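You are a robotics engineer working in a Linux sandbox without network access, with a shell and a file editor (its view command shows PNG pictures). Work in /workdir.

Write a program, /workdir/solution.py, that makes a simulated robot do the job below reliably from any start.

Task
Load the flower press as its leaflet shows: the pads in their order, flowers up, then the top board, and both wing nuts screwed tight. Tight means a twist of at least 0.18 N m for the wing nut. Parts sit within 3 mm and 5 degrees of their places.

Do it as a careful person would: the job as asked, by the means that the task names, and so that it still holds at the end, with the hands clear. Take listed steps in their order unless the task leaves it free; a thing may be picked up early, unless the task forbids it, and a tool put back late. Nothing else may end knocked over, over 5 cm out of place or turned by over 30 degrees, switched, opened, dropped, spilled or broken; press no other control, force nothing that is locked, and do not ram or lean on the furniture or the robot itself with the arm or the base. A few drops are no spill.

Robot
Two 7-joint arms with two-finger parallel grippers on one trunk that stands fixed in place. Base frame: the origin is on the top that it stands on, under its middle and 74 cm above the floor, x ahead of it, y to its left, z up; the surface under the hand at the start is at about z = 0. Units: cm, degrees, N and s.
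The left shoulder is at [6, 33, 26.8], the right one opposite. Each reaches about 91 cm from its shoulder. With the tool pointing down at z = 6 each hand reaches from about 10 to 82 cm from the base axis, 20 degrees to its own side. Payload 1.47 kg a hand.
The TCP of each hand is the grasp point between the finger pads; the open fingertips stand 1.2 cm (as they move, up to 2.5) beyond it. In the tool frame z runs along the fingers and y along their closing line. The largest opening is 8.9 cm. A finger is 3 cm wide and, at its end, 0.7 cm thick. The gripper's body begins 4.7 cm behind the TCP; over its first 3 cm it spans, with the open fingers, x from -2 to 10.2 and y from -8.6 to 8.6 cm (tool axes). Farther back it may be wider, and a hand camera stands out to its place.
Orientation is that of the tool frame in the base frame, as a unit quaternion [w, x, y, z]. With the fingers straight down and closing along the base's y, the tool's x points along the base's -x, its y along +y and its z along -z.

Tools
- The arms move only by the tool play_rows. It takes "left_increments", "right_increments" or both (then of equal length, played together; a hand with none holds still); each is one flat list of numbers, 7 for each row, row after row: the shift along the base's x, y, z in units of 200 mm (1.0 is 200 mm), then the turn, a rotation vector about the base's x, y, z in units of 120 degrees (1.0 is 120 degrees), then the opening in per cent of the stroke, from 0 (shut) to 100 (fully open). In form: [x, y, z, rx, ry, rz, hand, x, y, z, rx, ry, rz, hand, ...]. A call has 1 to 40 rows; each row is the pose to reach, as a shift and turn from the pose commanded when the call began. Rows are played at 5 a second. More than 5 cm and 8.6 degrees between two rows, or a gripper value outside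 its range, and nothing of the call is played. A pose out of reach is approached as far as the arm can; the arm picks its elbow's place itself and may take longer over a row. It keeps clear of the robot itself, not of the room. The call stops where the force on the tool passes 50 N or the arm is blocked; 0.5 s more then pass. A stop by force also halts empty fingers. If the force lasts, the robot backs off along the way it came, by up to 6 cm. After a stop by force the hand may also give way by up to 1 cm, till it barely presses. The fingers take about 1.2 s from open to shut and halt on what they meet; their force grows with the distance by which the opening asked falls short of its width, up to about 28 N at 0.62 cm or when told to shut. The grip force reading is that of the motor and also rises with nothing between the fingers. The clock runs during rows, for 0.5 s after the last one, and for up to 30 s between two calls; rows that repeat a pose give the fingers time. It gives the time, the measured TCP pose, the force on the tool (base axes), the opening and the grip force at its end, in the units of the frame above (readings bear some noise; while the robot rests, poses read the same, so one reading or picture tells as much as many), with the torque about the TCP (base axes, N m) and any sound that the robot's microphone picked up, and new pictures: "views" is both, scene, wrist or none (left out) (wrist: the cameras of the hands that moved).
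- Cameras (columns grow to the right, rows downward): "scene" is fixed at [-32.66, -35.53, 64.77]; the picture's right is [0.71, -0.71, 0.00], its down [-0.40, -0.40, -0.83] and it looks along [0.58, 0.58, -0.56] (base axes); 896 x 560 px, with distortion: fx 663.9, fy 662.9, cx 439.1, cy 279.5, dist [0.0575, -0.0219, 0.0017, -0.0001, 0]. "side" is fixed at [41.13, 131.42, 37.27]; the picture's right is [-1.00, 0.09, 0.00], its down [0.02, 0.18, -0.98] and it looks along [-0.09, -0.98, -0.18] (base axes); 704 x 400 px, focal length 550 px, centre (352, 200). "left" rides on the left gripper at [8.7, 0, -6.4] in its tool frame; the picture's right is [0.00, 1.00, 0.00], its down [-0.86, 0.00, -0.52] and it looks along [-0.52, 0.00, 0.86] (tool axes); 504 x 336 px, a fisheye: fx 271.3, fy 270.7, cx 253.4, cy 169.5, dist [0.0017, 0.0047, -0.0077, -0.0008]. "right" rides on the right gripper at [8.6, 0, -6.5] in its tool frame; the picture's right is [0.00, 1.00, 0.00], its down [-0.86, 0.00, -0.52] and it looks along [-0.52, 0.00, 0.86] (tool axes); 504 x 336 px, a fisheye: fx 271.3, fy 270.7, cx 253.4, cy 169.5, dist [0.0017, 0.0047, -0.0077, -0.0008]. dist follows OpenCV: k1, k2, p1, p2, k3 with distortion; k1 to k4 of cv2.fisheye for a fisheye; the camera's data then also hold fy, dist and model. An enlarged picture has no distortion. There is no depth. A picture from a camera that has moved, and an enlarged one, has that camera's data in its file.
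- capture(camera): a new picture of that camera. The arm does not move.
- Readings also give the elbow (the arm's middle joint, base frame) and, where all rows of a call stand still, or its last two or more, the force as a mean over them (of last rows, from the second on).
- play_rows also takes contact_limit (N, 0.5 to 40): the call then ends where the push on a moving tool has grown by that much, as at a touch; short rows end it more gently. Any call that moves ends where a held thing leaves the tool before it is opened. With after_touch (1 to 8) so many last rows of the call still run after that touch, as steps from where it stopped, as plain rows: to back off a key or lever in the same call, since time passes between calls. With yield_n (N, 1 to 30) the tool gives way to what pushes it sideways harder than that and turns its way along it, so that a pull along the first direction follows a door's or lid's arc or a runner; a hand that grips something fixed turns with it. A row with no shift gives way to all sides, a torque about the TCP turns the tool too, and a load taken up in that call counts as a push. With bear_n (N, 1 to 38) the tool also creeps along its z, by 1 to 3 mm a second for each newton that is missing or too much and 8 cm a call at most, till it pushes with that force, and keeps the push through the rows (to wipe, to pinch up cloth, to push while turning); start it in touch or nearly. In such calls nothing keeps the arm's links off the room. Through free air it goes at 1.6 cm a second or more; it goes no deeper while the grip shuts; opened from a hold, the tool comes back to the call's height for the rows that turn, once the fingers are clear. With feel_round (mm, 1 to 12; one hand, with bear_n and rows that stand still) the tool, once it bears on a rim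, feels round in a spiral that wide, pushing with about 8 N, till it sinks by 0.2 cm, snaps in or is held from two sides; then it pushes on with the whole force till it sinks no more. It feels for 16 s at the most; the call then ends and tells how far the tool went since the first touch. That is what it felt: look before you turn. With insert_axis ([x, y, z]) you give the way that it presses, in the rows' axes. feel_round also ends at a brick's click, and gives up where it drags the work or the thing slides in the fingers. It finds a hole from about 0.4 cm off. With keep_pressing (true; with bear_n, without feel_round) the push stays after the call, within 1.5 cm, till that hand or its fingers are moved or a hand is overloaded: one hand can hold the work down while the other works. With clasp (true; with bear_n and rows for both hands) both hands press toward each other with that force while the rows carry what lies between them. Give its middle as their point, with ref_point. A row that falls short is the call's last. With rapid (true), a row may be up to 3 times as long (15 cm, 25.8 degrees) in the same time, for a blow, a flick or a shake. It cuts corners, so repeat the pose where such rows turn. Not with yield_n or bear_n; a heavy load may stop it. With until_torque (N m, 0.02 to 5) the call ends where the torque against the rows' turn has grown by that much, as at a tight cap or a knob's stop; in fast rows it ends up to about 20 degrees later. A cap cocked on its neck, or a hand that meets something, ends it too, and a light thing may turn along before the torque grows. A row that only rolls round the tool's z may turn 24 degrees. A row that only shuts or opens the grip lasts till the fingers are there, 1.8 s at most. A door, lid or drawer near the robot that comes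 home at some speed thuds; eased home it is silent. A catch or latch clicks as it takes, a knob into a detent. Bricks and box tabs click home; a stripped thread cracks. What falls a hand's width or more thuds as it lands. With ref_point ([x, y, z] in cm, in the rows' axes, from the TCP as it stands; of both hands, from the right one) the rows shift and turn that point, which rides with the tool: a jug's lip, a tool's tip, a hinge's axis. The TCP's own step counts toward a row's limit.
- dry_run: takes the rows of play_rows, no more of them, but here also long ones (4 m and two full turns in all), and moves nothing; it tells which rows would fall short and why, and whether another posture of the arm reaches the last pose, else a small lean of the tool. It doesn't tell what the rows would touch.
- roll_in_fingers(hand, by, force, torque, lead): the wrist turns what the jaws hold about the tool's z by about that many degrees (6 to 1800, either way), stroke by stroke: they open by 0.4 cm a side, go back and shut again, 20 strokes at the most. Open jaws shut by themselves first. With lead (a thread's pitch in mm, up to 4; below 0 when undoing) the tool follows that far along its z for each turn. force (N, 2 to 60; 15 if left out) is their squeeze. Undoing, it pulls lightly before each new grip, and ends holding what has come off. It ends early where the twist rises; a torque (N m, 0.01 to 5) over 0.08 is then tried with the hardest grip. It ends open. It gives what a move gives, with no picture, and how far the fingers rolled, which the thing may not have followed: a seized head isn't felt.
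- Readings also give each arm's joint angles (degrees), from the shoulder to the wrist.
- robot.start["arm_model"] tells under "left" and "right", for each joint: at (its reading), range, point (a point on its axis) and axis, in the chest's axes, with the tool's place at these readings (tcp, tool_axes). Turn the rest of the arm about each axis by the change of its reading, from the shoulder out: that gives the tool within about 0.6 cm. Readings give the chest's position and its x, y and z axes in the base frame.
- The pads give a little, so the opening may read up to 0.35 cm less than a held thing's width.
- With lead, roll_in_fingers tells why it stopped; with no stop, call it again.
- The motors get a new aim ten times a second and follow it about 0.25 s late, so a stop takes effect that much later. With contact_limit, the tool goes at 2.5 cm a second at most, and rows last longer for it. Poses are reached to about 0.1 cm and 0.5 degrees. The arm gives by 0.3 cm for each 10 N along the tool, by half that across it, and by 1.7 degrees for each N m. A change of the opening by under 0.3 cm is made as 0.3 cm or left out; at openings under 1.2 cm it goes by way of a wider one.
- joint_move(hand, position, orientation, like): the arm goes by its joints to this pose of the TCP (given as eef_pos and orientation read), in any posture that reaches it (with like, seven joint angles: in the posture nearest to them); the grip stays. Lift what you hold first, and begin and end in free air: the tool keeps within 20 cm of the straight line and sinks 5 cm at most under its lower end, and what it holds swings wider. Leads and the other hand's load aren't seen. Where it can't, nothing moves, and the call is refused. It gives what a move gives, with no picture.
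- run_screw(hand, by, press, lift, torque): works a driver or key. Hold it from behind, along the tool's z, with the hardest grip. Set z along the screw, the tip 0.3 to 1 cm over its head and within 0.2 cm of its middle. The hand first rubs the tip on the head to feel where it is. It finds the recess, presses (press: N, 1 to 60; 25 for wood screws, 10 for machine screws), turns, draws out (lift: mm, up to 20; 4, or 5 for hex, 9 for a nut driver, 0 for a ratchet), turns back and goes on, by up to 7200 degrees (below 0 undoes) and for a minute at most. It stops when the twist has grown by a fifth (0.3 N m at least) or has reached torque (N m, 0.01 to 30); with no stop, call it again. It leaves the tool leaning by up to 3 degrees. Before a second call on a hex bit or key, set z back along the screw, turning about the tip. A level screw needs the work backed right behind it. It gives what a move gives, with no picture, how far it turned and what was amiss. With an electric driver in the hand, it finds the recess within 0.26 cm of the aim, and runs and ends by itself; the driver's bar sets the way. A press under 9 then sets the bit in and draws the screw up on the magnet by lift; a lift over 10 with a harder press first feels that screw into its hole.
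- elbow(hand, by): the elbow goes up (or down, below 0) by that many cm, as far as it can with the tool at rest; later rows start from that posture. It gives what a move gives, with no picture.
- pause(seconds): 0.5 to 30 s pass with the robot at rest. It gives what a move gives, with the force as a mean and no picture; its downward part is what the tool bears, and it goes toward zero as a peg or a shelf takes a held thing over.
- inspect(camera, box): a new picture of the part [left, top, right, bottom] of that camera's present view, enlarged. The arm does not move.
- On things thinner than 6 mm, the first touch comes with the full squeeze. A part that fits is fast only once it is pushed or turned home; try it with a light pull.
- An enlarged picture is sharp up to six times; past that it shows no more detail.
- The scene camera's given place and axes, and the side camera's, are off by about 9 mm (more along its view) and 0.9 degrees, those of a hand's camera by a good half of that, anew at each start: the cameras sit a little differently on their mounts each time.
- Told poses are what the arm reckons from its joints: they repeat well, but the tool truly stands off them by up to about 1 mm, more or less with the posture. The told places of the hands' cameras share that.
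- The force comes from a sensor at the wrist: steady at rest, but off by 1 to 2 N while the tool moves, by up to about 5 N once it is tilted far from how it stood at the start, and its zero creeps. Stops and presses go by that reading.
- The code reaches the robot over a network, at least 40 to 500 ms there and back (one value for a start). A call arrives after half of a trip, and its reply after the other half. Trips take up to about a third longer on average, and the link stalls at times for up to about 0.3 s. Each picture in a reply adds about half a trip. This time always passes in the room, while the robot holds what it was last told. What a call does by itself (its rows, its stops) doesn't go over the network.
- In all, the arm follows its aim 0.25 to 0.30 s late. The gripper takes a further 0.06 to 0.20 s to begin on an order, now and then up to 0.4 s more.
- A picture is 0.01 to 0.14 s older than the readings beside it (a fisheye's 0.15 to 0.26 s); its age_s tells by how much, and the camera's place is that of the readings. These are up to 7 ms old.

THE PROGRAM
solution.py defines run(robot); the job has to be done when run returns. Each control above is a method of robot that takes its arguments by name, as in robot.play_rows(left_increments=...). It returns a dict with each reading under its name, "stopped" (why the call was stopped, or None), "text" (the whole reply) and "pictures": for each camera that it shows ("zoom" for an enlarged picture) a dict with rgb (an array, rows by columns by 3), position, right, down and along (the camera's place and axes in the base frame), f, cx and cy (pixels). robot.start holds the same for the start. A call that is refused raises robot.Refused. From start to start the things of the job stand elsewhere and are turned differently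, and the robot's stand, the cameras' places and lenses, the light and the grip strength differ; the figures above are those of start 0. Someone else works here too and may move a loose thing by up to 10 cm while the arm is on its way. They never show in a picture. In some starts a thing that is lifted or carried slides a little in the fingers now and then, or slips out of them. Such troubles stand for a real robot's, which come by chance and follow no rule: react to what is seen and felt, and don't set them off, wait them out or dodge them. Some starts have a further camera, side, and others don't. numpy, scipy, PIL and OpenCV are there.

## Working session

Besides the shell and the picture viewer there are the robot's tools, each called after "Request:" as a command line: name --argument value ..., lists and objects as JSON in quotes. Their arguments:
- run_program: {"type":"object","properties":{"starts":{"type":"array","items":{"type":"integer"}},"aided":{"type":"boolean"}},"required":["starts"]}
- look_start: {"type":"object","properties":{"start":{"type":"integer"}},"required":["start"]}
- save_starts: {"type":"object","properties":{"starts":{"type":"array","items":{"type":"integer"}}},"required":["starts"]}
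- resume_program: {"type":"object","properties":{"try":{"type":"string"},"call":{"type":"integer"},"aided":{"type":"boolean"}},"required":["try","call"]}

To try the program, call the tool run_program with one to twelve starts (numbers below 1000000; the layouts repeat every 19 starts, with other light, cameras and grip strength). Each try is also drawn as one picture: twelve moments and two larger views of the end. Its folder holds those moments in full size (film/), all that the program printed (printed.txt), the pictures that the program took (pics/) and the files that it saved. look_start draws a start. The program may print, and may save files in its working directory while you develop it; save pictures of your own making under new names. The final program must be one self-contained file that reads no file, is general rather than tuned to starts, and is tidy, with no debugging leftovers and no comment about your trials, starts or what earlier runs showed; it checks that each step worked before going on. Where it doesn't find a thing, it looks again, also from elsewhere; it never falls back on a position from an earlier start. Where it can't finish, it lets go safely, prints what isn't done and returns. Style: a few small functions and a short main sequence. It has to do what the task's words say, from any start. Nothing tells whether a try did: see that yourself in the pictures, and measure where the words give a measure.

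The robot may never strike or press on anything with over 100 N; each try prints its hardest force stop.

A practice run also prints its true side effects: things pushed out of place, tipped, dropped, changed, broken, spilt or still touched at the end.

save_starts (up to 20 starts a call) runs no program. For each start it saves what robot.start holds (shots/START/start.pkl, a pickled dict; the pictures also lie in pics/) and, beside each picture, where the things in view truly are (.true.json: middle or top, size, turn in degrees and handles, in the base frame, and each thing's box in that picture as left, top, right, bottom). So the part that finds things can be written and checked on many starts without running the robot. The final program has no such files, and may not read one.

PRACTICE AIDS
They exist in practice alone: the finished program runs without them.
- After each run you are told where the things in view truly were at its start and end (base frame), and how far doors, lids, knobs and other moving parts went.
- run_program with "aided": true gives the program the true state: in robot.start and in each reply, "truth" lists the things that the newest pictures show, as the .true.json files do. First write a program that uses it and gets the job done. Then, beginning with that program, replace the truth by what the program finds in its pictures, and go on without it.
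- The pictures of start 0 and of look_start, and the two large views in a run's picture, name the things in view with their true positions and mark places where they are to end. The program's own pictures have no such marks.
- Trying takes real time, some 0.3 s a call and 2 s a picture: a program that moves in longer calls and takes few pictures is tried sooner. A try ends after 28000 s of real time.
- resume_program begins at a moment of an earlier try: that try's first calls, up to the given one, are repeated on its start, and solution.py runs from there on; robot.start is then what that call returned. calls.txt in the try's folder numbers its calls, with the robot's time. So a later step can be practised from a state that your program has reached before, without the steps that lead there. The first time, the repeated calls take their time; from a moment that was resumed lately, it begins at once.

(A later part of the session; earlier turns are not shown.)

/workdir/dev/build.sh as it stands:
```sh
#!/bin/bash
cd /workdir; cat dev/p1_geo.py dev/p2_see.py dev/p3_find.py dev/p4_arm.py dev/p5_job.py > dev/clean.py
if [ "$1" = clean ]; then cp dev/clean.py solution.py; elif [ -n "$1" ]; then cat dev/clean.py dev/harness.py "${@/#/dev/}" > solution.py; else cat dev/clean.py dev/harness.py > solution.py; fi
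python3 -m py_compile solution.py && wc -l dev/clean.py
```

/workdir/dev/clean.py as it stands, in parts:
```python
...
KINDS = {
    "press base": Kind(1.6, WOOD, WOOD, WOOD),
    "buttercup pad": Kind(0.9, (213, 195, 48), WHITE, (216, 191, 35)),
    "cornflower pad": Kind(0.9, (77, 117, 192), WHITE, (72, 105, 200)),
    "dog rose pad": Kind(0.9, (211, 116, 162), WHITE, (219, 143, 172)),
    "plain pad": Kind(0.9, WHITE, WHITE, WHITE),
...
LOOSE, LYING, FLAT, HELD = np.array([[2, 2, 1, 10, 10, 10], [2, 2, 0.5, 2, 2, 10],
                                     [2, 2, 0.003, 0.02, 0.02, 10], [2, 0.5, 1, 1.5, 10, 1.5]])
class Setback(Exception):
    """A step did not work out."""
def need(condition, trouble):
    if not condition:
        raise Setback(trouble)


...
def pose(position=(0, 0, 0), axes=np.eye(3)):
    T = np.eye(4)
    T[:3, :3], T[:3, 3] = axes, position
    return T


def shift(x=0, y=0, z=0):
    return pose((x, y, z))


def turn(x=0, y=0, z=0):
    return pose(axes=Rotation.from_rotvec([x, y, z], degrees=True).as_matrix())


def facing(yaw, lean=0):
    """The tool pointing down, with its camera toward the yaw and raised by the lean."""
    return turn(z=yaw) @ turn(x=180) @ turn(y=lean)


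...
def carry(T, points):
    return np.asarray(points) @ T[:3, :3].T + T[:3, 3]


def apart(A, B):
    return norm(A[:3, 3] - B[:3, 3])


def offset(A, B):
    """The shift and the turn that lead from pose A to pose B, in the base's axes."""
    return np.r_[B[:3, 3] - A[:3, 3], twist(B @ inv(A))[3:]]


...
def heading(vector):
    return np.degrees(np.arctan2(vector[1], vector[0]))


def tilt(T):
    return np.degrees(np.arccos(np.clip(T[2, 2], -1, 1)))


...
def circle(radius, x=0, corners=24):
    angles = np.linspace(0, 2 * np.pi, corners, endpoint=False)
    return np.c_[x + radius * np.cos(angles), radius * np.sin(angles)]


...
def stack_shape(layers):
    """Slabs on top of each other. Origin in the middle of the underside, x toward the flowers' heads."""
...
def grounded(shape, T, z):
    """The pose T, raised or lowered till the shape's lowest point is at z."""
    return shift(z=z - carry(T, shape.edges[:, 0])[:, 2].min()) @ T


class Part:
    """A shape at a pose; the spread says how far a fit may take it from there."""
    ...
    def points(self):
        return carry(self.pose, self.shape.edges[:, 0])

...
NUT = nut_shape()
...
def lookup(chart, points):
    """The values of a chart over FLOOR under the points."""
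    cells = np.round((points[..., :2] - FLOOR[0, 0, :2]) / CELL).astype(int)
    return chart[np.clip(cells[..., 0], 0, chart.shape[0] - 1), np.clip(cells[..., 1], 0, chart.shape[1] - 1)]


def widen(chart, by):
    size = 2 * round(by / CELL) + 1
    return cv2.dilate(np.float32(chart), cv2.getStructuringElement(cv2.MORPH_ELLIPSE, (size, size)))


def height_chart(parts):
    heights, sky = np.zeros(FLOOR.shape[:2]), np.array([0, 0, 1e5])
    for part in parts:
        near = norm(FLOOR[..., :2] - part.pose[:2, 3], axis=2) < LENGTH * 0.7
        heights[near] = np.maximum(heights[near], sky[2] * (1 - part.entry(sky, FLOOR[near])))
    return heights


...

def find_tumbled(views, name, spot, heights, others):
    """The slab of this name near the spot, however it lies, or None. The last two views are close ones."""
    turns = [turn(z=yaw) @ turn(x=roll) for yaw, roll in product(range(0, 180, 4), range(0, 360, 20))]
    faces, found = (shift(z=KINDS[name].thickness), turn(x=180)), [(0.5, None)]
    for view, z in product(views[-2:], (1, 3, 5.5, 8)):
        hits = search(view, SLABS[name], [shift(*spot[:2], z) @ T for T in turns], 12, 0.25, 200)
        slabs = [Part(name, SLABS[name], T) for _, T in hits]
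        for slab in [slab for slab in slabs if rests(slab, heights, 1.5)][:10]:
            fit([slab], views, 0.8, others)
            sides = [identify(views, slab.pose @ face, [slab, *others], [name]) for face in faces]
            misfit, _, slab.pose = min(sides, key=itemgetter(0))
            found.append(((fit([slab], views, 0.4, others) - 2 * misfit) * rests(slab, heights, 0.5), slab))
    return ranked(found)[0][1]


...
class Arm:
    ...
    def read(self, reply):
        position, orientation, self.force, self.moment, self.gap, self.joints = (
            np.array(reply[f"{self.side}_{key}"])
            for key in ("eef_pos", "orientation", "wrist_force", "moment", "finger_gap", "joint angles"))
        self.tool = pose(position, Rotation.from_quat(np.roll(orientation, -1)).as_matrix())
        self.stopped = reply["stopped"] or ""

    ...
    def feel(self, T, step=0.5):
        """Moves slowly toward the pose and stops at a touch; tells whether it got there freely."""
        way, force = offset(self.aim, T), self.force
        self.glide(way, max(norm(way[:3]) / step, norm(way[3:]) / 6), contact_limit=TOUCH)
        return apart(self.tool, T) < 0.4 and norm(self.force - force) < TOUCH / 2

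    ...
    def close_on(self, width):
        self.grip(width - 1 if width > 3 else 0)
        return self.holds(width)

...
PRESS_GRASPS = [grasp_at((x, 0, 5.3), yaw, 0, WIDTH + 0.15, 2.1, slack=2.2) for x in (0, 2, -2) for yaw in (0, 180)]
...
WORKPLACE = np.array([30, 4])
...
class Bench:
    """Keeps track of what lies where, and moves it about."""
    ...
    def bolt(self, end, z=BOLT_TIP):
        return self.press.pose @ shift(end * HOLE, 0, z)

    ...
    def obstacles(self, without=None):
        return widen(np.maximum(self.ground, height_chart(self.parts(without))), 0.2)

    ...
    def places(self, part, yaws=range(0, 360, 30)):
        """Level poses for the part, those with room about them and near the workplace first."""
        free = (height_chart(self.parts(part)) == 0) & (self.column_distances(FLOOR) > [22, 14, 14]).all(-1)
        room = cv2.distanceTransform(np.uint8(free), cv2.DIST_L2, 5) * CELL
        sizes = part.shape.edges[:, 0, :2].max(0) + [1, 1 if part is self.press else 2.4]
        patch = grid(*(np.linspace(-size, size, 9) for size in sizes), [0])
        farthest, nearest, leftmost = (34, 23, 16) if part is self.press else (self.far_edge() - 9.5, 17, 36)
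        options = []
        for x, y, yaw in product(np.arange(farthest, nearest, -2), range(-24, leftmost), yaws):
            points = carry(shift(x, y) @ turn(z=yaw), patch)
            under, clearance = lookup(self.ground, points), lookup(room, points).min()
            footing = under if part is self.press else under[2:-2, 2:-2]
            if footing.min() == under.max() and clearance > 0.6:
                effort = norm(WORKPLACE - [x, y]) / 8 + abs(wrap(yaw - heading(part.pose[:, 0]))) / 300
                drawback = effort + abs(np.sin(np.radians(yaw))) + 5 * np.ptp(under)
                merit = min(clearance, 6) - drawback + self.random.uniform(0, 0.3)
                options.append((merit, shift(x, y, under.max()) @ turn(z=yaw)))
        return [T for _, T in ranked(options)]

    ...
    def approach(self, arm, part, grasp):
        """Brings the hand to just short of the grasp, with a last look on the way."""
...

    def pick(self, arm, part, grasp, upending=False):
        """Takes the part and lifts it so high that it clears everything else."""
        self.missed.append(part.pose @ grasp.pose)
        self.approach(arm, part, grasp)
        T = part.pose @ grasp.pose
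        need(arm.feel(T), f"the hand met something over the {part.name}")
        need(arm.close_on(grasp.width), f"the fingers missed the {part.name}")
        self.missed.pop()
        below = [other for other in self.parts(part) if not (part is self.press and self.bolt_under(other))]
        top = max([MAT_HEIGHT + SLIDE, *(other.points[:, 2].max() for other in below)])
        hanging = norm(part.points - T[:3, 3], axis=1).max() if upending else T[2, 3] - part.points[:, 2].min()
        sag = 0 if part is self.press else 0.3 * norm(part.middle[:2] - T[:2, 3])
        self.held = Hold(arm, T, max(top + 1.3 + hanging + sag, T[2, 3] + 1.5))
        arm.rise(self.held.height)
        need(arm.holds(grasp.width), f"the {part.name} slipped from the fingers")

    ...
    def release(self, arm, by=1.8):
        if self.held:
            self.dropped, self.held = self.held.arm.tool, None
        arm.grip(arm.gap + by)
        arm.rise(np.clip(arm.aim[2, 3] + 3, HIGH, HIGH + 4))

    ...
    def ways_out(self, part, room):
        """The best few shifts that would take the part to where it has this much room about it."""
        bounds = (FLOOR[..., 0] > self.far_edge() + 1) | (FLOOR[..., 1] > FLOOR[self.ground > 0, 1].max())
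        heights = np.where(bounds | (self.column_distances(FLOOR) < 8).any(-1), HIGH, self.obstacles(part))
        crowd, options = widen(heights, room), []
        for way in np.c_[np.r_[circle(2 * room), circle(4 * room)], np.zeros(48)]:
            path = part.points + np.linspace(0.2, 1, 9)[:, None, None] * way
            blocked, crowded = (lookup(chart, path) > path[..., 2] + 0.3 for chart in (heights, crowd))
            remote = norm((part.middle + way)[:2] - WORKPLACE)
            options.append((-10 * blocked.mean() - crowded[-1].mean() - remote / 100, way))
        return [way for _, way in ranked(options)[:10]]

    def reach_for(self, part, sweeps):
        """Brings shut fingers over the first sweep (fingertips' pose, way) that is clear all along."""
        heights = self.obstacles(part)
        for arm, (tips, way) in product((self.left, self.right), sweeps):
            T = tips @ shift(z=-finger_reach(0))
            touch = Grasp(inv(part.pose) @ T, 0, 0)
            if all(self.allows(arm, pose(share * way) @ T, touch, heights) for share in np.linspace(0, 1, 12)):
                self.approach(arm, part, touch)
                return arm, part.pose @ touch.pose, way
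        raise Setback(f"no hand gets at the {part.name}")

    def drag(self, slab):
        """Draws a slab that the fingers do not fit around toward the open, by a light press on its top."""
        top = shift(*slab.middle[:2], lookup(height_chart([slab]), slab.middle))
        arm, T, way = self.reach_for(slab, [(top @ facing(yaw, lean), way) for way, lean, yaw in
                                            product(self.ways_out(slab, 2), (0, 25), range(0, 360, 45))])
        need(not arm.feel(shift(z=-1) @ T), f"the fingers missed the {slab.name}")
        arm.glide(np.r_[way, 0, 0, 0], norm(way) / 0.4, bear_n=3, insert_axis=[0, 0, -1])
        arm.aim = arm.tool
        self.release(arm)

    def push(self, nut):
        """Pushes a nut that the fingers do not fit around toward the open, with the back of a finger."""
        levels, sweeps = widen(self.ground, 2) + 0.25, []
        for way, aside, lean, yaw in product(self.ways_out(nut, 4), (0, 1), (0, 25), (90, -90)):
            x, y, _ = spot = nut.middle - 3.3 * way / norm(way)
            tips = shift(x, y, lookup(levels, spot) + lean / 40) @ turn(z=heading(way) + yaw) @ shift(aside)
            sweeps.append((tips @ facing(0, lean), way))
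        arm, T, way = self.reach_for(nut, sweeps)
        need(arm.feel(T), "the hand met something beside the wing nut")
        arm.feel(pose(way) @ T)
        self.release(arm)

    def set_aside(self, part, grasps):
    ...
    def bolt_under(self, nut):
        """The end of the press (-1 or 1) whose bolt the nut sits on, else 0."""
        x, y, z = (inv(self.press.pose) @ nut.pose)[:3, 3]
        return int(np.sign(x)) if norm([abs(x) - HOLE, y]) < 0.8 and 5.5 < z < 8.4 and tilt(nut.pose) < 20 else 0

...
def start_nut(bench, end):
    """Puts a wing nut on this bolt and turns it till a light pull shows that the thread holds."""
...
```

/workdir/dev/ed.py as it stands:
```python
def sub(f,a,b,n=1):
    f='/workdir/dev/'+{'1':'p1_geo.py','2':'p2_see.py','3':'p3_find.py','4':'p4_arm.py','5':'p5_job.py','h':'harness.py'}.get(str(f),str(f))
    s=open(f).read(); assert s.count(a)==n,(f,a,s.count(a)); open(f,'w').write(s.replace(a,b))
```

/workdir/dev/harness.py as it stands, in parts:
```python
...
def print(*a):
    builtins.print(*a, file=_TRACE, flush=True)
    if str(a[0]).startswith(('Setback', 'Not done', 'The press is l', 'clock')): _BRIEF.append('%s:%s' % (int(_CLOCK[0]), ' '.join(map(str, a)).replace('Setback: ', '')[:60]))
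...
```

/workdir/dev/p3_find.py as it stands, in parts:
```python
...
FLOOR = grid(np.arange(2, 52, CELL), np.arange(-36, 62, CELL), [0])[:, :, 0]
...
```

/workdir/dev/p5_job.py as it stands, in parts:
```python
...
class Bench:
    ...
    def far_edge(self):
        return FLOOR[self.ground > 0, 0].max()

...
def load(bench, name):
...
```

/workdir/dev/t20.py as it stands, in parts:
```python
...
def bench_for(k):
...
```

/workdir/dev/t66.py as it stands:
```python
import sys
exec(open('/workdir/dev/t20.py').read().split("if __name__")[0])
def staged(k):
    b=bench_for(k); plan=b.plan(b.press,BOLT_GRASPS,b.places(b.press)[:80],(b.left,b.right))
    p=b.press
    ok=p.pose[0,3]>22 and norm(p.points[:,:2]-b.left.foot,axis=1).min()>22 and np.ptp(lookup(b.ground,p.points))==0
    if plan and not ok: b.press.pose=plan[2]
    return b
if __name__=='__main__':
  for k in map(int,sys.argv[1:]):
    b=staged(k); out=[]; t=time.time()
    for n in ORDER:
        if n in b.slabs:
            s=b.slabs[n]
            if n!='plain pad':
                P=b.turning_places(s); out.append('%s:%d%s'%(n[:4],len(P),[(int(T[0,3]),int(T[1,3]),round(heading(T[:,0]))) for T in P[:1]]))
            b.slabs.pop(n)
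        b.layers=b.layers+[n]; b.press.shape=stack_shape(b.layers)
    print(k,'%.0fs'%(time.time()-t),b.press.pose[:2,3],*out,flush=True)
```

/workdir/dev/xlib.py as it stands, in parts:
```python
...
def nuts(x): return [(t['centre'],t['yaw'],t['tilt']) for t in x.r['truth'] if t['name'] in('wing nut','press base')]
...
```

View /workdir/dev/m.png

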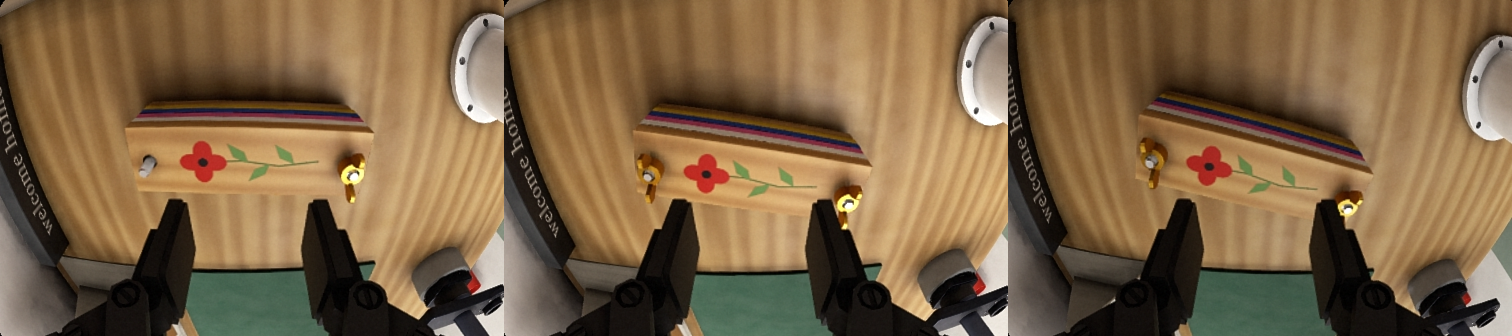

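```bash
cd /workdir/dev; cat > e74.py <<'EOF'
from ed import sub
sub(5,'''    def pick(self, arm, part, grasp, upending=False):
        """Takes the part and lifts it so high that it clears everything else."""
        self.missed.append(part.pose @ grasp.pose)
        self.approach(arm, part, grasp)
        T = part.pose @ grasp.pose
        need(arm.feel(T), f"the hand met something over the {part.name}")
        need(arm.close_on(grasp.width), f"the fingers missed the {part.name}")
        self.missed.pop()
        below =''','''    def take(self, arm, part, grasp):
        """Closes the fingers on the part; a grasp that fails is not tried again."""
        self.missed.append(part.pose @ grasp.pose)
        self.approach(arm, part, grasp)
        need(arm.feel(part.pose @ grasp.pose), f"the hand met something over the {part.name}")
        need(arm.close_on(grasp.width), f"the fingers missed the {part.name}")
        self.missed.pop()

    def pick(self, arm, part, grasp, upending=False):
        """Takes the part and lifts it so high that it clears everything else."""
        self.take(arm, part, grasp)
        T = part.pose @ grasp.pose
        below =''')
sub(5,'''        """Brings shut fingers over the first sweep (fingertips' pose, way) that is clear all along."""''',
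'''        """Brings shut fingers over the first sweep (fingertips' pose, way) that is clear all along; else None."""''')
sub(5,'''                return arm, part.pose @ touch.pose, way
        raise Setback(f"no hand gets at the {part.name}")
''','''                return arm, part.pose @ touch.pose, way
        return None
''')
sub(5,'''        arm, T, way = self.reach_for(slab, [(top @ facing(yaw, lean), way) for way, lean, yaw in
                                            product(self.ways_out(slab, 2), (0, 25), range(0, 360, 45))])
''','''        sweep = self.reach_for(slab, [(top @ facing(yaw, lean), way) for way, lean, yaw in
                                      product(self.ways_out(slab, 2), (0, 25), range(0, 360, 45))])
        need(sweep, f"no hand gets at the {slab.name}")
        arm, T, way = sweep
''')
sub(5,'''        arm, T, way = self.reach_for(nut, sweeps)
        need(arm.feel(T), "the hand met something beside the wing nut")
        arm.feel(pose(way) @ T)
        self.release(arm)
''','''        sweep = self.reach_for(nut, sweeps)
        if sweep is None:
            return self.slide_press()
        arm, T, way = sweep
        need(arm.feel(T), "the hand met something beside the wing nut")
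        arm.feel(pose(way) @ T)
        self.release(arm)

    def slide_press(self):
        """Makes room by sliding the press, which cannot be lifted before both nuts hold."""
        press, self.nuts = self.press, [nut for nut in self.nuts if not self.bolt_under(nut)]
        heights, goals = self.obstacles(press), []
        for T in self.places(press, [heading(press.pose[:, 0])]):
            way = offset(press.pose, T)[:3]
            if norm(way) > 3 and abs(way[2]) < 0.3 and blocked(heights, press, way) == 0:
                goals.append(T)
        plan = self.plan(press, PRESS_GRASPS, goals[:20], (self.left, self.right))
        need(plan, "no hand gets at the wing nut")
        arm, grasp, goal = plan
        self.take(arm, press, grasp)
        start = arm.tool
        arm.feel(goal @ grasp.pose)
        press.pose = arm.tool @ inv(start) @ press.pose
        self.release(arm)
''')
sub(5,'''        for way in np.c_[np.r_[circle(2 * room), circle(4 * room)], np.zeros(48)]:
            path = part.points + np.linspace(0.2, 1, 9)[:, None, None] * way
            blocked, crowded = (lookup(chart, path) > path[..., 2] + 0.3 for chart in (heights, crowd))
            remote = norm((part.middle + way)[:2] - WORKPLACE)
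            options.append((-10 * blocked.mean() - crowded[-1].mean() - remote / 100, way))
''','''        for way in np.c_[np.r_[circle(2 * room), circle(4 * room)], np.zeros(48)]:
            remote = norm((part.middle + way)[:2] - WORKPLACE)
            options.append((-10 * blocked(heights, part, way) - blocked(crowd, part, way, 1) - remote / 100, way))
''')
sub(3,'''def find_tumbled(''','''def blocked(heights, part, way, start=0.2):
    """The share of the part that would lie within what the chart shows, from this share of the way to its end."""
    path = part.points + np.linspace(start, 1, 9)[:, None, None] * way
    return (lookup(heights, path) > path[..., 2] + 0.3).mean()


def find_tumbled(''')
sub(5,'''        sizes = part.shape.edges[:, 0, :2].max(0) + [1, 1 if part is self.press else 2.4]
''','''        margins = (1, 1) if part is self.press else (3, 4) if part.shape is NUT else (1, 2.4)
        sizes = part.shape.edges[:, 0, :2].max(0) + margins
''')
EOF
python3 e74.py; ./build.sh; awk 'length>122' clean.py
cat > t84.py <<'EOF'
# Monte Carlo of dropped nuts, with ideal execution
exec(open('/workdir/dev/t66.py').read().split("if __name__=='__main__'")[0])
class Done(Exception): pass
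def settle_nut(b,n,T):
    t=tilt(T)
    if t<36: R=turn(z=heading(T[:,0]))
    else: R=pose(axes=T[:3,:3])
    n.pose=grounded(NUT,shift(*T[:2,3])@R,0); n.pose=grounded(NUT,n.pose,lookup(b.ground,n.points).max())
def rel(self,part,grasps,goals):
    p=self.plan(part,grasps,goals,(self.left,self.right))
    if p is None: 
        self.keep=list(self.nuts)
        return self.push(part)
    self.log.append('%s%d'%(p[0].side[0],tilt(p[2]))); settle_nut(self,part,p[2])
Bench.relocate=rel
oldplan=Bench.plan
def pl(self,part,*a):
    r=oldplan(self,part,*a)
    if part is self.press:
        self.nuts=self.keep
        if r:
            self.log.append('slide%s%d'%(r[0].side[0],apart(part.pose,r[2]))); self.nuts[0].pose=r[2]@inv(part.pose)@self.nuts[0].pose; part.pose=r[2]; raise Done
    return r
old=Bench.reach_for
def rf(self,part,sweeps):
    r=old(self,part,sweeps)
    if r is None: return None
    arm,T,way=r; self.log.append('push%s%d'%(arm.side[0],norm(way))); settle_nut(self,part,pose(way*(1-1/norm(way)))@part.pose); raise Done
Bench.reach_for=rf; Bench.approach=lambda *a:None
def pk(self,*a,**k): self.log.append('OK'); raise StopIteration
Bench.pick=pk
rng=np.random.default_rng(int(sys.argv[1])); N=int(sys.argv[2]); bad=0; tot=0
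for k in map(int,sys.argv[3:]):
    Bench.plan=oldplan; b=staged(k); Bench.plan=pl; b.slabs={}; b.layers=list(KINDS); b.press.shape=stack_shape(b.layers); b.press.spread=FLAT
    if b.press.pose[0,0]<0: b.press.pose=b.press.pose@turn(z=180)
    home=b.press.pose
    for i in range(N):
        b.press.pose=home
        first=Part('wing nut',NUT,b.bolt(-1,6.6)@turn(z=rng.uniform(0,180)))
        while True:
            kind=rng.choice(['up','side','side','side','wing','t124']); RR=dict(up=turn(),side=turn(x=90),wing=turn(y=43),t124=turn(x=124))[kind]
            x,y=rng.uniform(-14,11),rng.uniform(-8,8); p=carry(b.press.pose,[x,y,0]); n=Part('wing nut',NUT,shift()); settle_nut(b,n,pose(p)@turn(z=rng.uniform(0,360))@RR)
            if lookup(height_chart([b.press]),n.points).max()==0 and np.ptp(lookup(b.ground,n.points))==0: break
        b.nuts=[first,n]; b.log=[]; b.missed=[]; t=time.time()
        for _ in range(6):
            try: start_nut(b,1)
            except Done: pass
            except StopIteration: break
            except Setback as e: b.log.append('NOHAND'); break
        ok=b.log[-1]=='OK'; bad+=not ok; tot+=1
        print(k,b.press.pose[:2,3],'y%d'%heading(b.press.pose[:,0]),kind,'%.1f %.1f'%(x,y),*b.log,'%.0fs'%(time.time()-t),'' if ok else '<<<<<< %s'%n.middle,flush=True)
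print(bad,'of',tot)
EOF
(OMP_NUM_THREADS=1 timeout 560 python3 t84.py 1 7 0 1 2 3 4 5 6 7 8 9 > o1.txt 2>&1 &  OMP_NUM_THREADS=1 timeout 560 python3 t84.py 2 7 10 11 12 13 14 15 16 17 18 > o2.txt 2>&1; wait); tail -1 o1.txt o2.txt; grep -h '<<<\|slide' o1.txt o2.txt
```

```text
1367 dev/clean.py
0 [ 26. -16.] y-59 up 10.0 3.6 slidel7 OK 2s 
2 [ 34. -13.] y0 t124 10.9 -4.1 slidel14 slidel5 slidel5 slidel5 slidel5 slidel3 9s <<<<<< [ 43.6 -28.1   0.9]
2 [ 32. -24.] y0 side 0.7 5.4 NOHAND 1s <<<<<< [ 31.9 -18.4   0.9]
2 [ 32. -10.] y0 side -1.8 -4.6 slidel14 l24 OK 2s 
7 [ 32. -13.] y-30 side -0.5 -4.6 slidel10 l23 OK 2s 
7 [ 26. -14.] y-30 t124 6.3 7.7 slidel10 pushl8 l90 l24 OK 5s 
9 [30. -4.] y0 side -4.1 -3.4 slidel17 l24 OK 2s 
9 [34. -3.] y0 wing 8.1 -4.7 slidel18 l0 OK 3s 
11 [ 32. -13.] y30 up 6.8 -6.4 slidel11 l0 OK 2s 
11 [ 34. -13.] y30 wing 10.1 -4.4 slidel11 slidel4 slidel4 slidel4 slidel4 slidel4 9s <<<<<< [ 44.7 -23.2   1.2]
11 [ 30. -13.] y30 wing 10.5 -0.9 slidel11 r0 OK 3s 
12 [28. -8.] y0 t124 10.4 1.8 slidel7 slidel4 slidel4 slidel4 slidel4 slidel4 9s <<<<<< [ 44.8 -15.7   0.9]
12 [28. -9.] y0 side 10.2 7.1 slidel7 slidel4 slidel4 slidel4 slidel4 slidel4 6s <<<<<< [45.  -9.9  0.9]
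12 [32. -9.] y0 side 3.4 -6.6 slidel8 l23 OK 2s 
14 [34.  2.] y0 side 10.7 7.4 slidel16 slidel4 slidel4 slidel4 slidel4 slidel4 5s <<<<<< [44.7 -7.4  0.9]
14 [30.  2.] y0 wing -3.1 -4.3 slidel16 l0 OK 3s 
17 [ 34. -18.] y0 t124 -6.2 6.0 slidel6 l90 l24 OK 4s 
18 [ 30. -24.] y0 t124 -2.7 5.6 slidel4 pushl16 l90 l24 OK 6s 
18 [ 34. -24.] y0 side -7.0 4.9 slidel4 slidel4 pushl8 l24 OK 4s tail: option used in invalid context -- 1
```

```bash
cd /workdir/dev; tail -n1 o1.txt; tail -n1 o2.txt; grep -n "^2 \|^12 \|^14 " o1.txt o2.txt | cut -c1-140; cat > t85.py <<'EOF'
exec(open('/workdir/dev/t66.py').read().split("if __name__=='__main__'")[0])
for k in range(19):
    b=bench_for(k); print(k, 'far edge %.1f'%b.far_edge(), 'y range', FLOOR[b.ground>0,1].min(), FLOOR[b.ground>0,1].max(), 'near', FLOOR[b.ground>0,0].min())
EOF
python3 t85.py; cat t20.py | head -40
```

```text
2 of 70
4 of 63
o1.txt:15:2 [ 32. -24.] y0 wing 1.8 5.0 l0 OK 1s 
o1.txt:16:2 [ 34. -13.] y0 t124 10.9 -4.1 slidel14 slidel5 slidel5 slidel5 slidel5 slidel3 9s <<<<<< [ 43.6 -28.1   0.9]
o1.txt:17:2 [ 32. -24.] y0 side -7.6 4.2 pushl8 l23 OK 1s 
o1.txt:18:2 [ 32. -24.] y0 side 0.7 5.4 NOHAND 1s <<<<<< [ 31.9 -18.4   0.9]
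o1.txt:19:2 [ 32. -24.] y0 side -4.8 -6.2 pushl8 pushl8 l24 OK 2s 
o1.txt:20:2 [ 32. -24.] y0 up 5.4 4.7 OK 0s 
o1.txt:21:2 [ 32. -10.] y0 side -1.8 -4.6 slidel14 l24 OK 2s 
o1.txt:71:2 of 70
o2.txt:15:12 [ 34. -17.] y0 t124 -12.4 -5.0 l90 l24 OK 2s 
o2.txt:16:12 [28. -8.] y0 t124 10.4 1.8 slidel7 slidel4 slidel4 slidel4 slidel4 slidel4 9s <<<<<< [ 44.8 -15.7   0.9]
o2.txt:17:12 [ 34. -17.] y0 side -12.9 6.1 pushl8 l89 l24 OK 3s 
o2.txt:18:12 [ 34. -17.] y0 side -0.3 -3.4 pushl16 pushl8 l24 OK 2s 
o2.txt:19:12 [28. -9.] y0 side 10.2 7.1 slidel7 slidel4 slidel4 slidel4 slidel4 slidel4 6s <<<<<< [45.  -9.9  0.9]
o2.txt:20:12 [32. -9.] y0 side 3.4 -6.6 slidel8 l23 OK 2s 
o2.txt:21:12 [ 34. -17.] y0 wing -10.2 -1.8 pushl7 l0 OK 2s 
o2.txt:29:14 [34.  2.] y0 side 10.7 7.4 slidel16 slidel4 slidel4 slidel4 slidel4 slidel4 5s <<<<<< [44.7 -7.4  0.9]
o2.txt:30:14 [30.  2.] y0 wing -3.1 -4.3 slidel16 l0 OK 3s 
o2.txt:31:14 [ 34. -14.] y0 side -5.0 -6.6 pushl16 l24 OK 1s 
o2.txt:32:14 [ 34. -14.] y0 side 2.1 -4.5 pushl16 l24 OK 1s 
o2.txt:33:14 [ 34. -14.] y0 side -10.0 -3.9 pushl15 l24 OK 1s 
o2.txt:34:14 [ 34. -14.] y0 up 4.5 -5.1 l0 OK 1s 
o2.txt:35:14 [ 34. -14.] y0 wing -13.5 -2.8 l0 OK 1s 
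0 far edge 43.4 y range -4.599999999999554 40.20000000000108 near 14.20000000000001
1 far edge 47.8 y range 5.800000000000594 50.60000000000123 near 18.600000000000016
2 far edge 44.2 y range -5.399999999999565 40.400000000001086 near 13.20000000000001
3 far edge 43.6 y range -4.199999999999548 41.4000000000011 near 12.600000000000009
4 far edge 47.8 y range 6.000000000000597 50.80000000000123 near 18.600000000000016
5 far edge 43.4 y range -4.599999999999554 40.20000000000108 near 14.20000000000001
6 far edge 47.6 y range -0.7999999999994998 44.00000000000114 near 18.200000000000014
7 far edge 43.4 y range -4.599999999999554 40.20000000000108 near 14.20000000000001
8 far edge 47.8 y range 10.200000000000657 55.4000000000013 near 17.800000000000015
9 far edge 47.2 y range 0.800000000000523 46.40000000000117 near 16.400000000000013
10 far edge 48.8 y range 3.8000000000005656 49.400000000001214 near 17.800000000000015
11 far edge 43.4 y range -4.599999999999554 40.20000000000108 near 14.20000000000001
12 far edge 43.2 y range -4.199999999999548 41.2000000000011 near 13.00000000000001
13 far edge 48.4 y range 0.4000000000005173 45.200000000001154 near 19.200000000000017
14 far edge 44.0 y range 5.800000000000594 51.20000000000124 near 13.800000000000011
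15 far edge 48.4 y range 10.40000000000066 55.200000000001296 near 19.200000000000017
16 far edge 48.4 y range -4.599999999999554 40.20000000000108 near 19.200000000000017
17 far edge 48.0 y range 10.600000000000662 56.00000000000131 near 18.000000000000014
18 far edge 47.4 y range -1.1999999999995055 44.600000000001145 near 16.400000000000013
import pickle,json,glob,time,sys
exec(open('/workdir/dev/clean.py').read()); np.set_printoptions(precision=1,suppress=True,linewidth=200)
class R:
    class Refused(Exception): pass
def bench_for(k):
    r=R(); r.start=pickle.load(open(f'/workdir/shots/{k}/start.pkl','rb')); b=Bench(r); th={}; nuts=[]
    for f in glob.glob(f'/workdir/shots/{k}/pics/*.true.json'):
        for t in json.load(open(f))['things']:
            if t['name']=='wing nut':
                if all(t['centre']!=n['centre'] for n in nuts): nuts.append(t)
            else: th[t['name']]=t
    m=th['craft board']; l=carry(inv(pose(m['centre'])@turn(z=m['yaw'])),FLOOR); b.ground=((abs(l[...,0])<22.5)&(abs(l[...,1])<14.75))*.8
    def P(t,h):
        o=[pose(t['centre'])@turn(z=t['yaw'])@turn(*np.array(a)*t['tilt'])@shift(z=-h) for a in((1,0,0),(-1,0,0),(0,1,0),(0,-1,0))]
        g=grid([-9,-4,0,4,9],[-2.8,2.8],[0]).reshape(-1,3) if h!=1.1 else np.c_[circle(.9),np.zeros(24)]
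        return min(o,key=lambda T:abs((carry(T,g)[:,2]-lookup(b.ground,carry(T,g))).min()))
    b.press=Part('press',SLABS[BASE],P(th[BASE],4)); b.slabs={n:Part(n,SLABS[n],P(th[n],KINDS[n].thickness/2)) for n in ORDER if n in th}
    b.nuts=[Part('wing nut',NUT,P(t,1.1)) for t in nuts]
    return b
def show(p,plan): return '%s:'%p.name[:4]+('NONE' if plan is None else '%s%s'%(plan[0].side[0],twist(plan[1].pose@turn(x=180)@turn(z=180*(plan[1].pose[0,0]<0)))[[0,2,4]] ))
if __name__=='__main__':
  b=bench_for(0)
  for a in(b.left,b.right): T=a.forward(a.resting)[0]; print(T[:3,3],T[:3,2],a.forward(a.joints)[0][:3,3]-a.tool[:3,3])
  for k in range(19):
    b=bench_for(k); t=time.time(); plan=b.plan(b.press,BOLT_GRASPS,b.places(b.press)[:80],(b.left,b.right)); out=[show(b.press,plan)]
    if plan: b.press.pose=plan[2]@turn(z=180*(plan[2][0,0]<0)); out.append('to %s y%d'%(plan[2][:3,3],heading(plan[2][:,0])))
    for n in ORDER:
        if n in b.slabs: s=b.slabs.pop(n); p=b.plan(s,SLAB_GRASPS,[b.press.pose@shift(z=stack_height(b.layers))],[b.left]); out.append(show(s,p).replace('l[0.  2.3 0. ]','ok'))
        b.layers=b.layers+[n]; b.press.shape=stack_shape(b.layers)
    for n in b.nuts: out.append(show(n,b.plan(n,NUT_GRASPS[:2],[pose(b.bolt(1,7.25)[:3,3])@turn(z=y) for y in(90,-90)],[b.left]))+str(n.middle))
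    print(k,'%.1fs'%(time.time()-t),*out)
```

View /workdir/runs/054_start117/film.png

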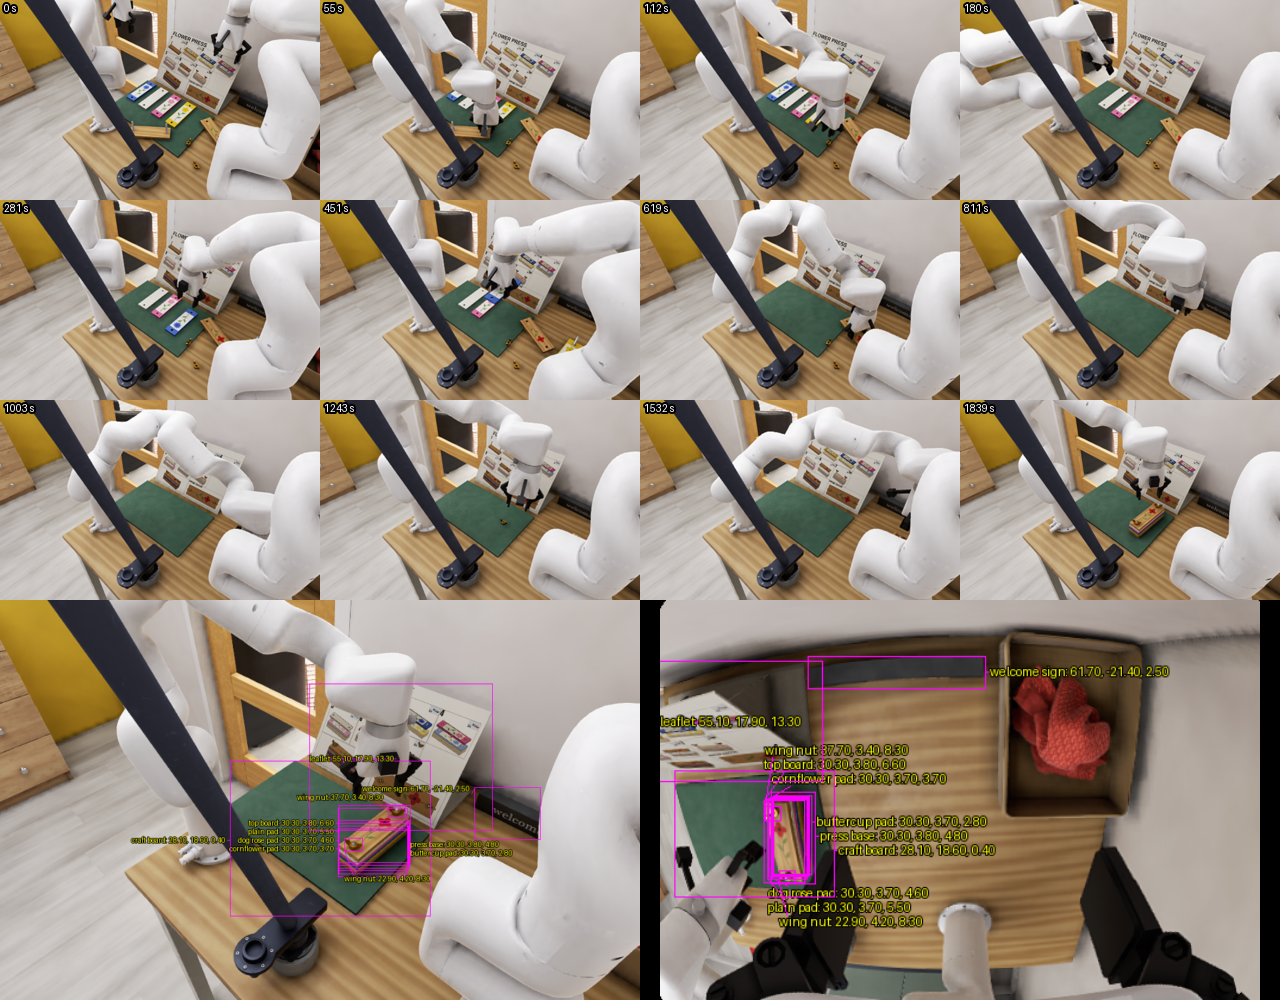

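```bash
cd /workdir/dev; cat > t86.py <<'EOF'
import json,glob
for k in range(19):
    th={}
    for f in glob.glob(f'/workdir/shots/{k}/pics/*.true.json'):
        for t in json.load(open(f))['things']: th[t['name']]=t
    known=('wing nut','press base','buttercup pad','cornflower pad','dog rose pad','plain pad','top board')
    print(k,' | '.join('%s %s %s y%s'%(n,t.get('centre'),t.get('size'),t.get('yaw')) for n,t in sorted(th.items()) if n not in known))
EOF
python3 t86.py
```

```text
0 craft board [28.8, 17.8, 0.4] [45.0, 29.5, 0.8] y-90.0 | leaflet [55.4, 17.9, 13.3] [42.0, 19.3, 26.5] y-90.0 | welcome sign [61.7, -21.4, 2.5] [30.0, 3.6, 5.0] y-90.0
1 craft board [33.2, 28.3, 0.4] [45.0, 29.5, 0.8] y-90.0 | leaflet [60.3, 27.7, 13.3] [42.0, 19.3, 26.5] y-88.0 | welcome sign [66.7, -11.4, 2.5] [30.0, 3.6, 5.0] y-90.0
2 craft board [28.7, 17.5, 0.4] [45.0, 29.5, 0.8] y-92.0 | leaflet [55.4, 17.9, 13.3] [42.0, 19.3, 26.5] y-90.0 | welcome sign [61.7, -21.4, 2.5] [30.0, 3.6, 5.0] y-90.0
3 craft board [28.1, 18.6, 0.4] [45.0, 29.5, 0.8] y-88.0 | leaflet [55.1, 17.9, 13.3] [42.0, 19.3, 26.5] y-89.0
4 craft board [33.2, 28.5, 0.4] [45.0, 29.5, 0.8] y-90.0 | leaflet [60.4, 27.9, 13.3] [42.0, 19.3, 26.5] y-90.0
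5 craft board [28.8, 17.8, 0.4] [45.0, 29.5, 0.8] y-90.0 | leaflet [55.4, 17.9, 13.3] [42.0, 19.3, 26.5] y-90.0 | welcome sign [61.7, -21.4, 2.5] [30.0, 3.6, 5.0] y-90.0
6 craft board [32.9, 21.6, 0.4] [45.0, 29.5, 0.8] y-90.0 | leaflet [60.4, 22.9, 13.3] [42.0, 19.3, 26.5] y-90.0
7 craft board [28.8, 17.8, 0.4] [45.0, 29.5, 0.8] y-90.0 | leaflet [55.4, 17.9, 13.3] [42.0, 19.3, 26.5] y-90.0 | welcome sign [61.7, -21.4, 2.5] [30.0, 3.6, 5.0] y-90.0
8 craft board [32.8, 32.8, 0.4] [45.0, 29.5, 0.8] y-89.0 | leaflet [60.4, 32.9, 13.3] [42.0, 19.3, 26.5] y-90.0 | welcome sign [66.7, -6.4, 2.5] [30.0, 3.6, 5.0] y-90.0
9 craft board [31.8, 23.6, 0.4] [45.0, 29.5, 0.8] y-88.0 | leaflet [60.4, 22.9, 13.3] [42.0, 19.3, 26.5] y-90.0 | welcome sign [66.7, -16.4, 2.5] [30.0, 3.6, 5.0] y-90.0
10 craft board [33.3, 26.6, 0.4] [45.0, 29.5, 0.8] y-92.0 | leaflet [60.4, 27.9, 13.3] [42.0, 19.3, 26.5] y-90.0
11 craft board [28.8, 17.8, 0.4] [45.0, 29.5, 0.8] y-90.0 | leaflet [55.4, 17.9, 13.3] [42.0, 19.3, 26.5] y-90.0 | welcome sign [61.7, -21.4, 2.5] [30.0, 3.6, 5.0] y-90.0
12 craft board [28.1, 18.5, 0.4] [45.0, 29.5, 0.8] y-91.0 | leaflet [55.4, 17.9, 13.3] [42.0, 19.3, 26.5] y-90.0
13 craft board [33.8, 22.8, 0.4] [45.0, 29.5, 0.8] y-90.0 | leaflet [59.8, 23.3, 13.3] [42.0, 19.3, 26.5] y-90.0 | welcome sign [66.7, -16.4, 2.5] [30.0, 3.6, 5.0] y-90.0
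14 craft board [28.9, 28.5, 0.4] [45.0, 29.5, 0.8] y-89.0 | leaflet [55.4, 27.9, 13.3] [42.0, 19.3, 26.5] y-90.0 | welcome sign [61.7, -11.4, 2.5] [30.0, 3.6, 5.0] y-90.0
15 craft board [33.8, 32.8, 0.4] [45.0, 29.5, 0.8] y-90.0 | leaflet [59.9, 31.2, 13.3] [42.0, 19.3, 26.5] y-90.0 | welcome sign [66.7, -6.4, 2.5] [30.0, 3.6, 5.0] y-90.0
16 craft board [33.8, 17.8, 0.4] [45.0, 29.5, 0.8] y-90.0 | leaflet [60.1, 17.0, 13.3] [42.0, 19.3, 26.5] y-89.0 | welcome sign [66.7, -21.4, 2.5] [30.0, 3.6, 5.0] y-90.0
17 craft board [33.0, 33.3, 0.4] [45.0, 29.5, 0.8] y-89.0 | leaflet [60.4, 32.9, 13.3] [42.0, 19.3, 26.5] y-90.0 | welcome sign [66.7, -6.4, 2.5] [30.0, 3.6, 5.0] y-90.0
18 craft board [31.9, 21.7, 0.4] [45.0, 29.5, 0.8] y-88.0 | leaflet [60.4, 22.9, 13.3] [42.0, 19.3, 26.5] y-90.0 | welcome sign [66.7, -16.4, 2.5] [30.0, 3.6, 5.0] y-90.0
```

```bash
cd /workdir/dev; cat > e75.py <<'EOF'
from ed import sub
sub(5,'''    def column_distances(''','''    def beyond(self, points):
        """How far the points lie past the craft board, where the leaflet leans. Low beside it there is more room."""
        x, y, z = np.moveaxis(points, -1, 0)
        return x - self.far_edge() - 5 * (y < FLOOR[self.ground > 0, 1].min() - 2) * (z < 12)

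    def column_distances(''')
sub(5,"1.4 * (points[:, 0] - self.far_edge() - 0.5))","1.4 * (self.beyond(points) - 0.5))")
sub(5,'''        beyond = FLOOR[..., 0] > self.far_edge() + 2
        levels = np.where(beyond | (widen(''','''        levels = np.where((self.beyond(FLOOR) > 2) | (widen(''')
sub(5,"bounds = (FLOOR[..., 0] > self.far_edge() + 1) |","bounds = (self.beyond(FLOOR) > 1) |")
EOF
python3 e75.py; ./build.sh; awk 'length>122' clean.py
(OMP_NUM_THREADS=1 timeout 560 python3 t84.py 1 7 0 1 2 3 4 5 6 7 8 9 > o1.txt 2>&1 &  OMP_NUM_THREADS=1 timeout 560 python3 t84.py 2 7 10 11 12 13 14 15 16 17 18 > o2.txt 2>&1; wait); tail -n1 o1.txt; tail -n1 o2.txt; grep -h '<<<' o1.txt o2.txt; echo "dict(start=114,layers=6,press=(30,-20,0,-67),mount=[0,0,0,0,0,0],skip=7,steps=1)" > preset.txt; ./build.sh preset.py
```

```text
1371 dev/clean.py
1 of 70
0 of 63
2 [ 32. -24.] y0 side 0.7 5.4 NOHAND 1s <<<<<< [ 31.9 -18.4   0.9]
1371 dev/clean.py
```

Request:
resume_program --try "054_start114" --call 322 --aided true

```text
start 114: the program ran to its end; ended at 835 s after 169 calls; force stops 0; side effects: none; picture: runs/056_start114/film.png
truly, at the start (base frame, cm): press base middle [18.3, 18.9, 4.8], turned -90.0 degrees; buttercup pad middle [33.7, 8.4, 1.3], turned 0.0 degrees; cornflower pad middle [33.7, 35.4, 1.3], turned 0.0 degrees; dog rose pad middle [33.7, 17.4, 1.3], turned 0.0 degrees; plain pad middle [33.7, 26.4, 1.3], turned 0.0 degrees; top board middle [38.3, -7.7, 1.2], turned -84.0 degrees; wing nut middle [14.6, -11.6, 1.1], turned -155.0 degrees; wing nut middle [22.1, -3.1, 1.9], turned 19.0 degrees; leaflet middle [55.4, 17.9, 13.3], turned -90.0 degrees; craft board middle [28.8, 17.8, 0.4], turned -90.0 degrees
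truly, at the end (base frame, cm): press base middle [34.3, -2.3, 4.7], turned -52.0 degrees; buttercup pad middle [34.4, -2.2, 2.7], turned -52.0 degrees; cornflower pad middle [34.4, -2.3, 3.6], turned -52.0 degrees; dog rose pad middle [34.3, -2.3, 4.5], turned -52.0 degrees; plain pad middle [34.3, -2.3, 5.4], turned -52.0 degrees; top board middle [34.4, -2.3, 6.5], turned -52.0 degrees; wing nut middle [38.8, -8.2, 8.2], turned 108.0 degrees; wing nut middle [29.8, 3.5, 8.6], turned 93.0 degrees; craft board middle [28.8, 17.8, 0.4], turned -90.0 degrees; leaflet middle [55.4, 17.9, 13.3], turned -90.0 degrees; welcome sign middle [61.7, -21.4, 2.5], turned -90.0 degrees
835:Not done: clock cap | 835:clock 835.0 cpu 42
```

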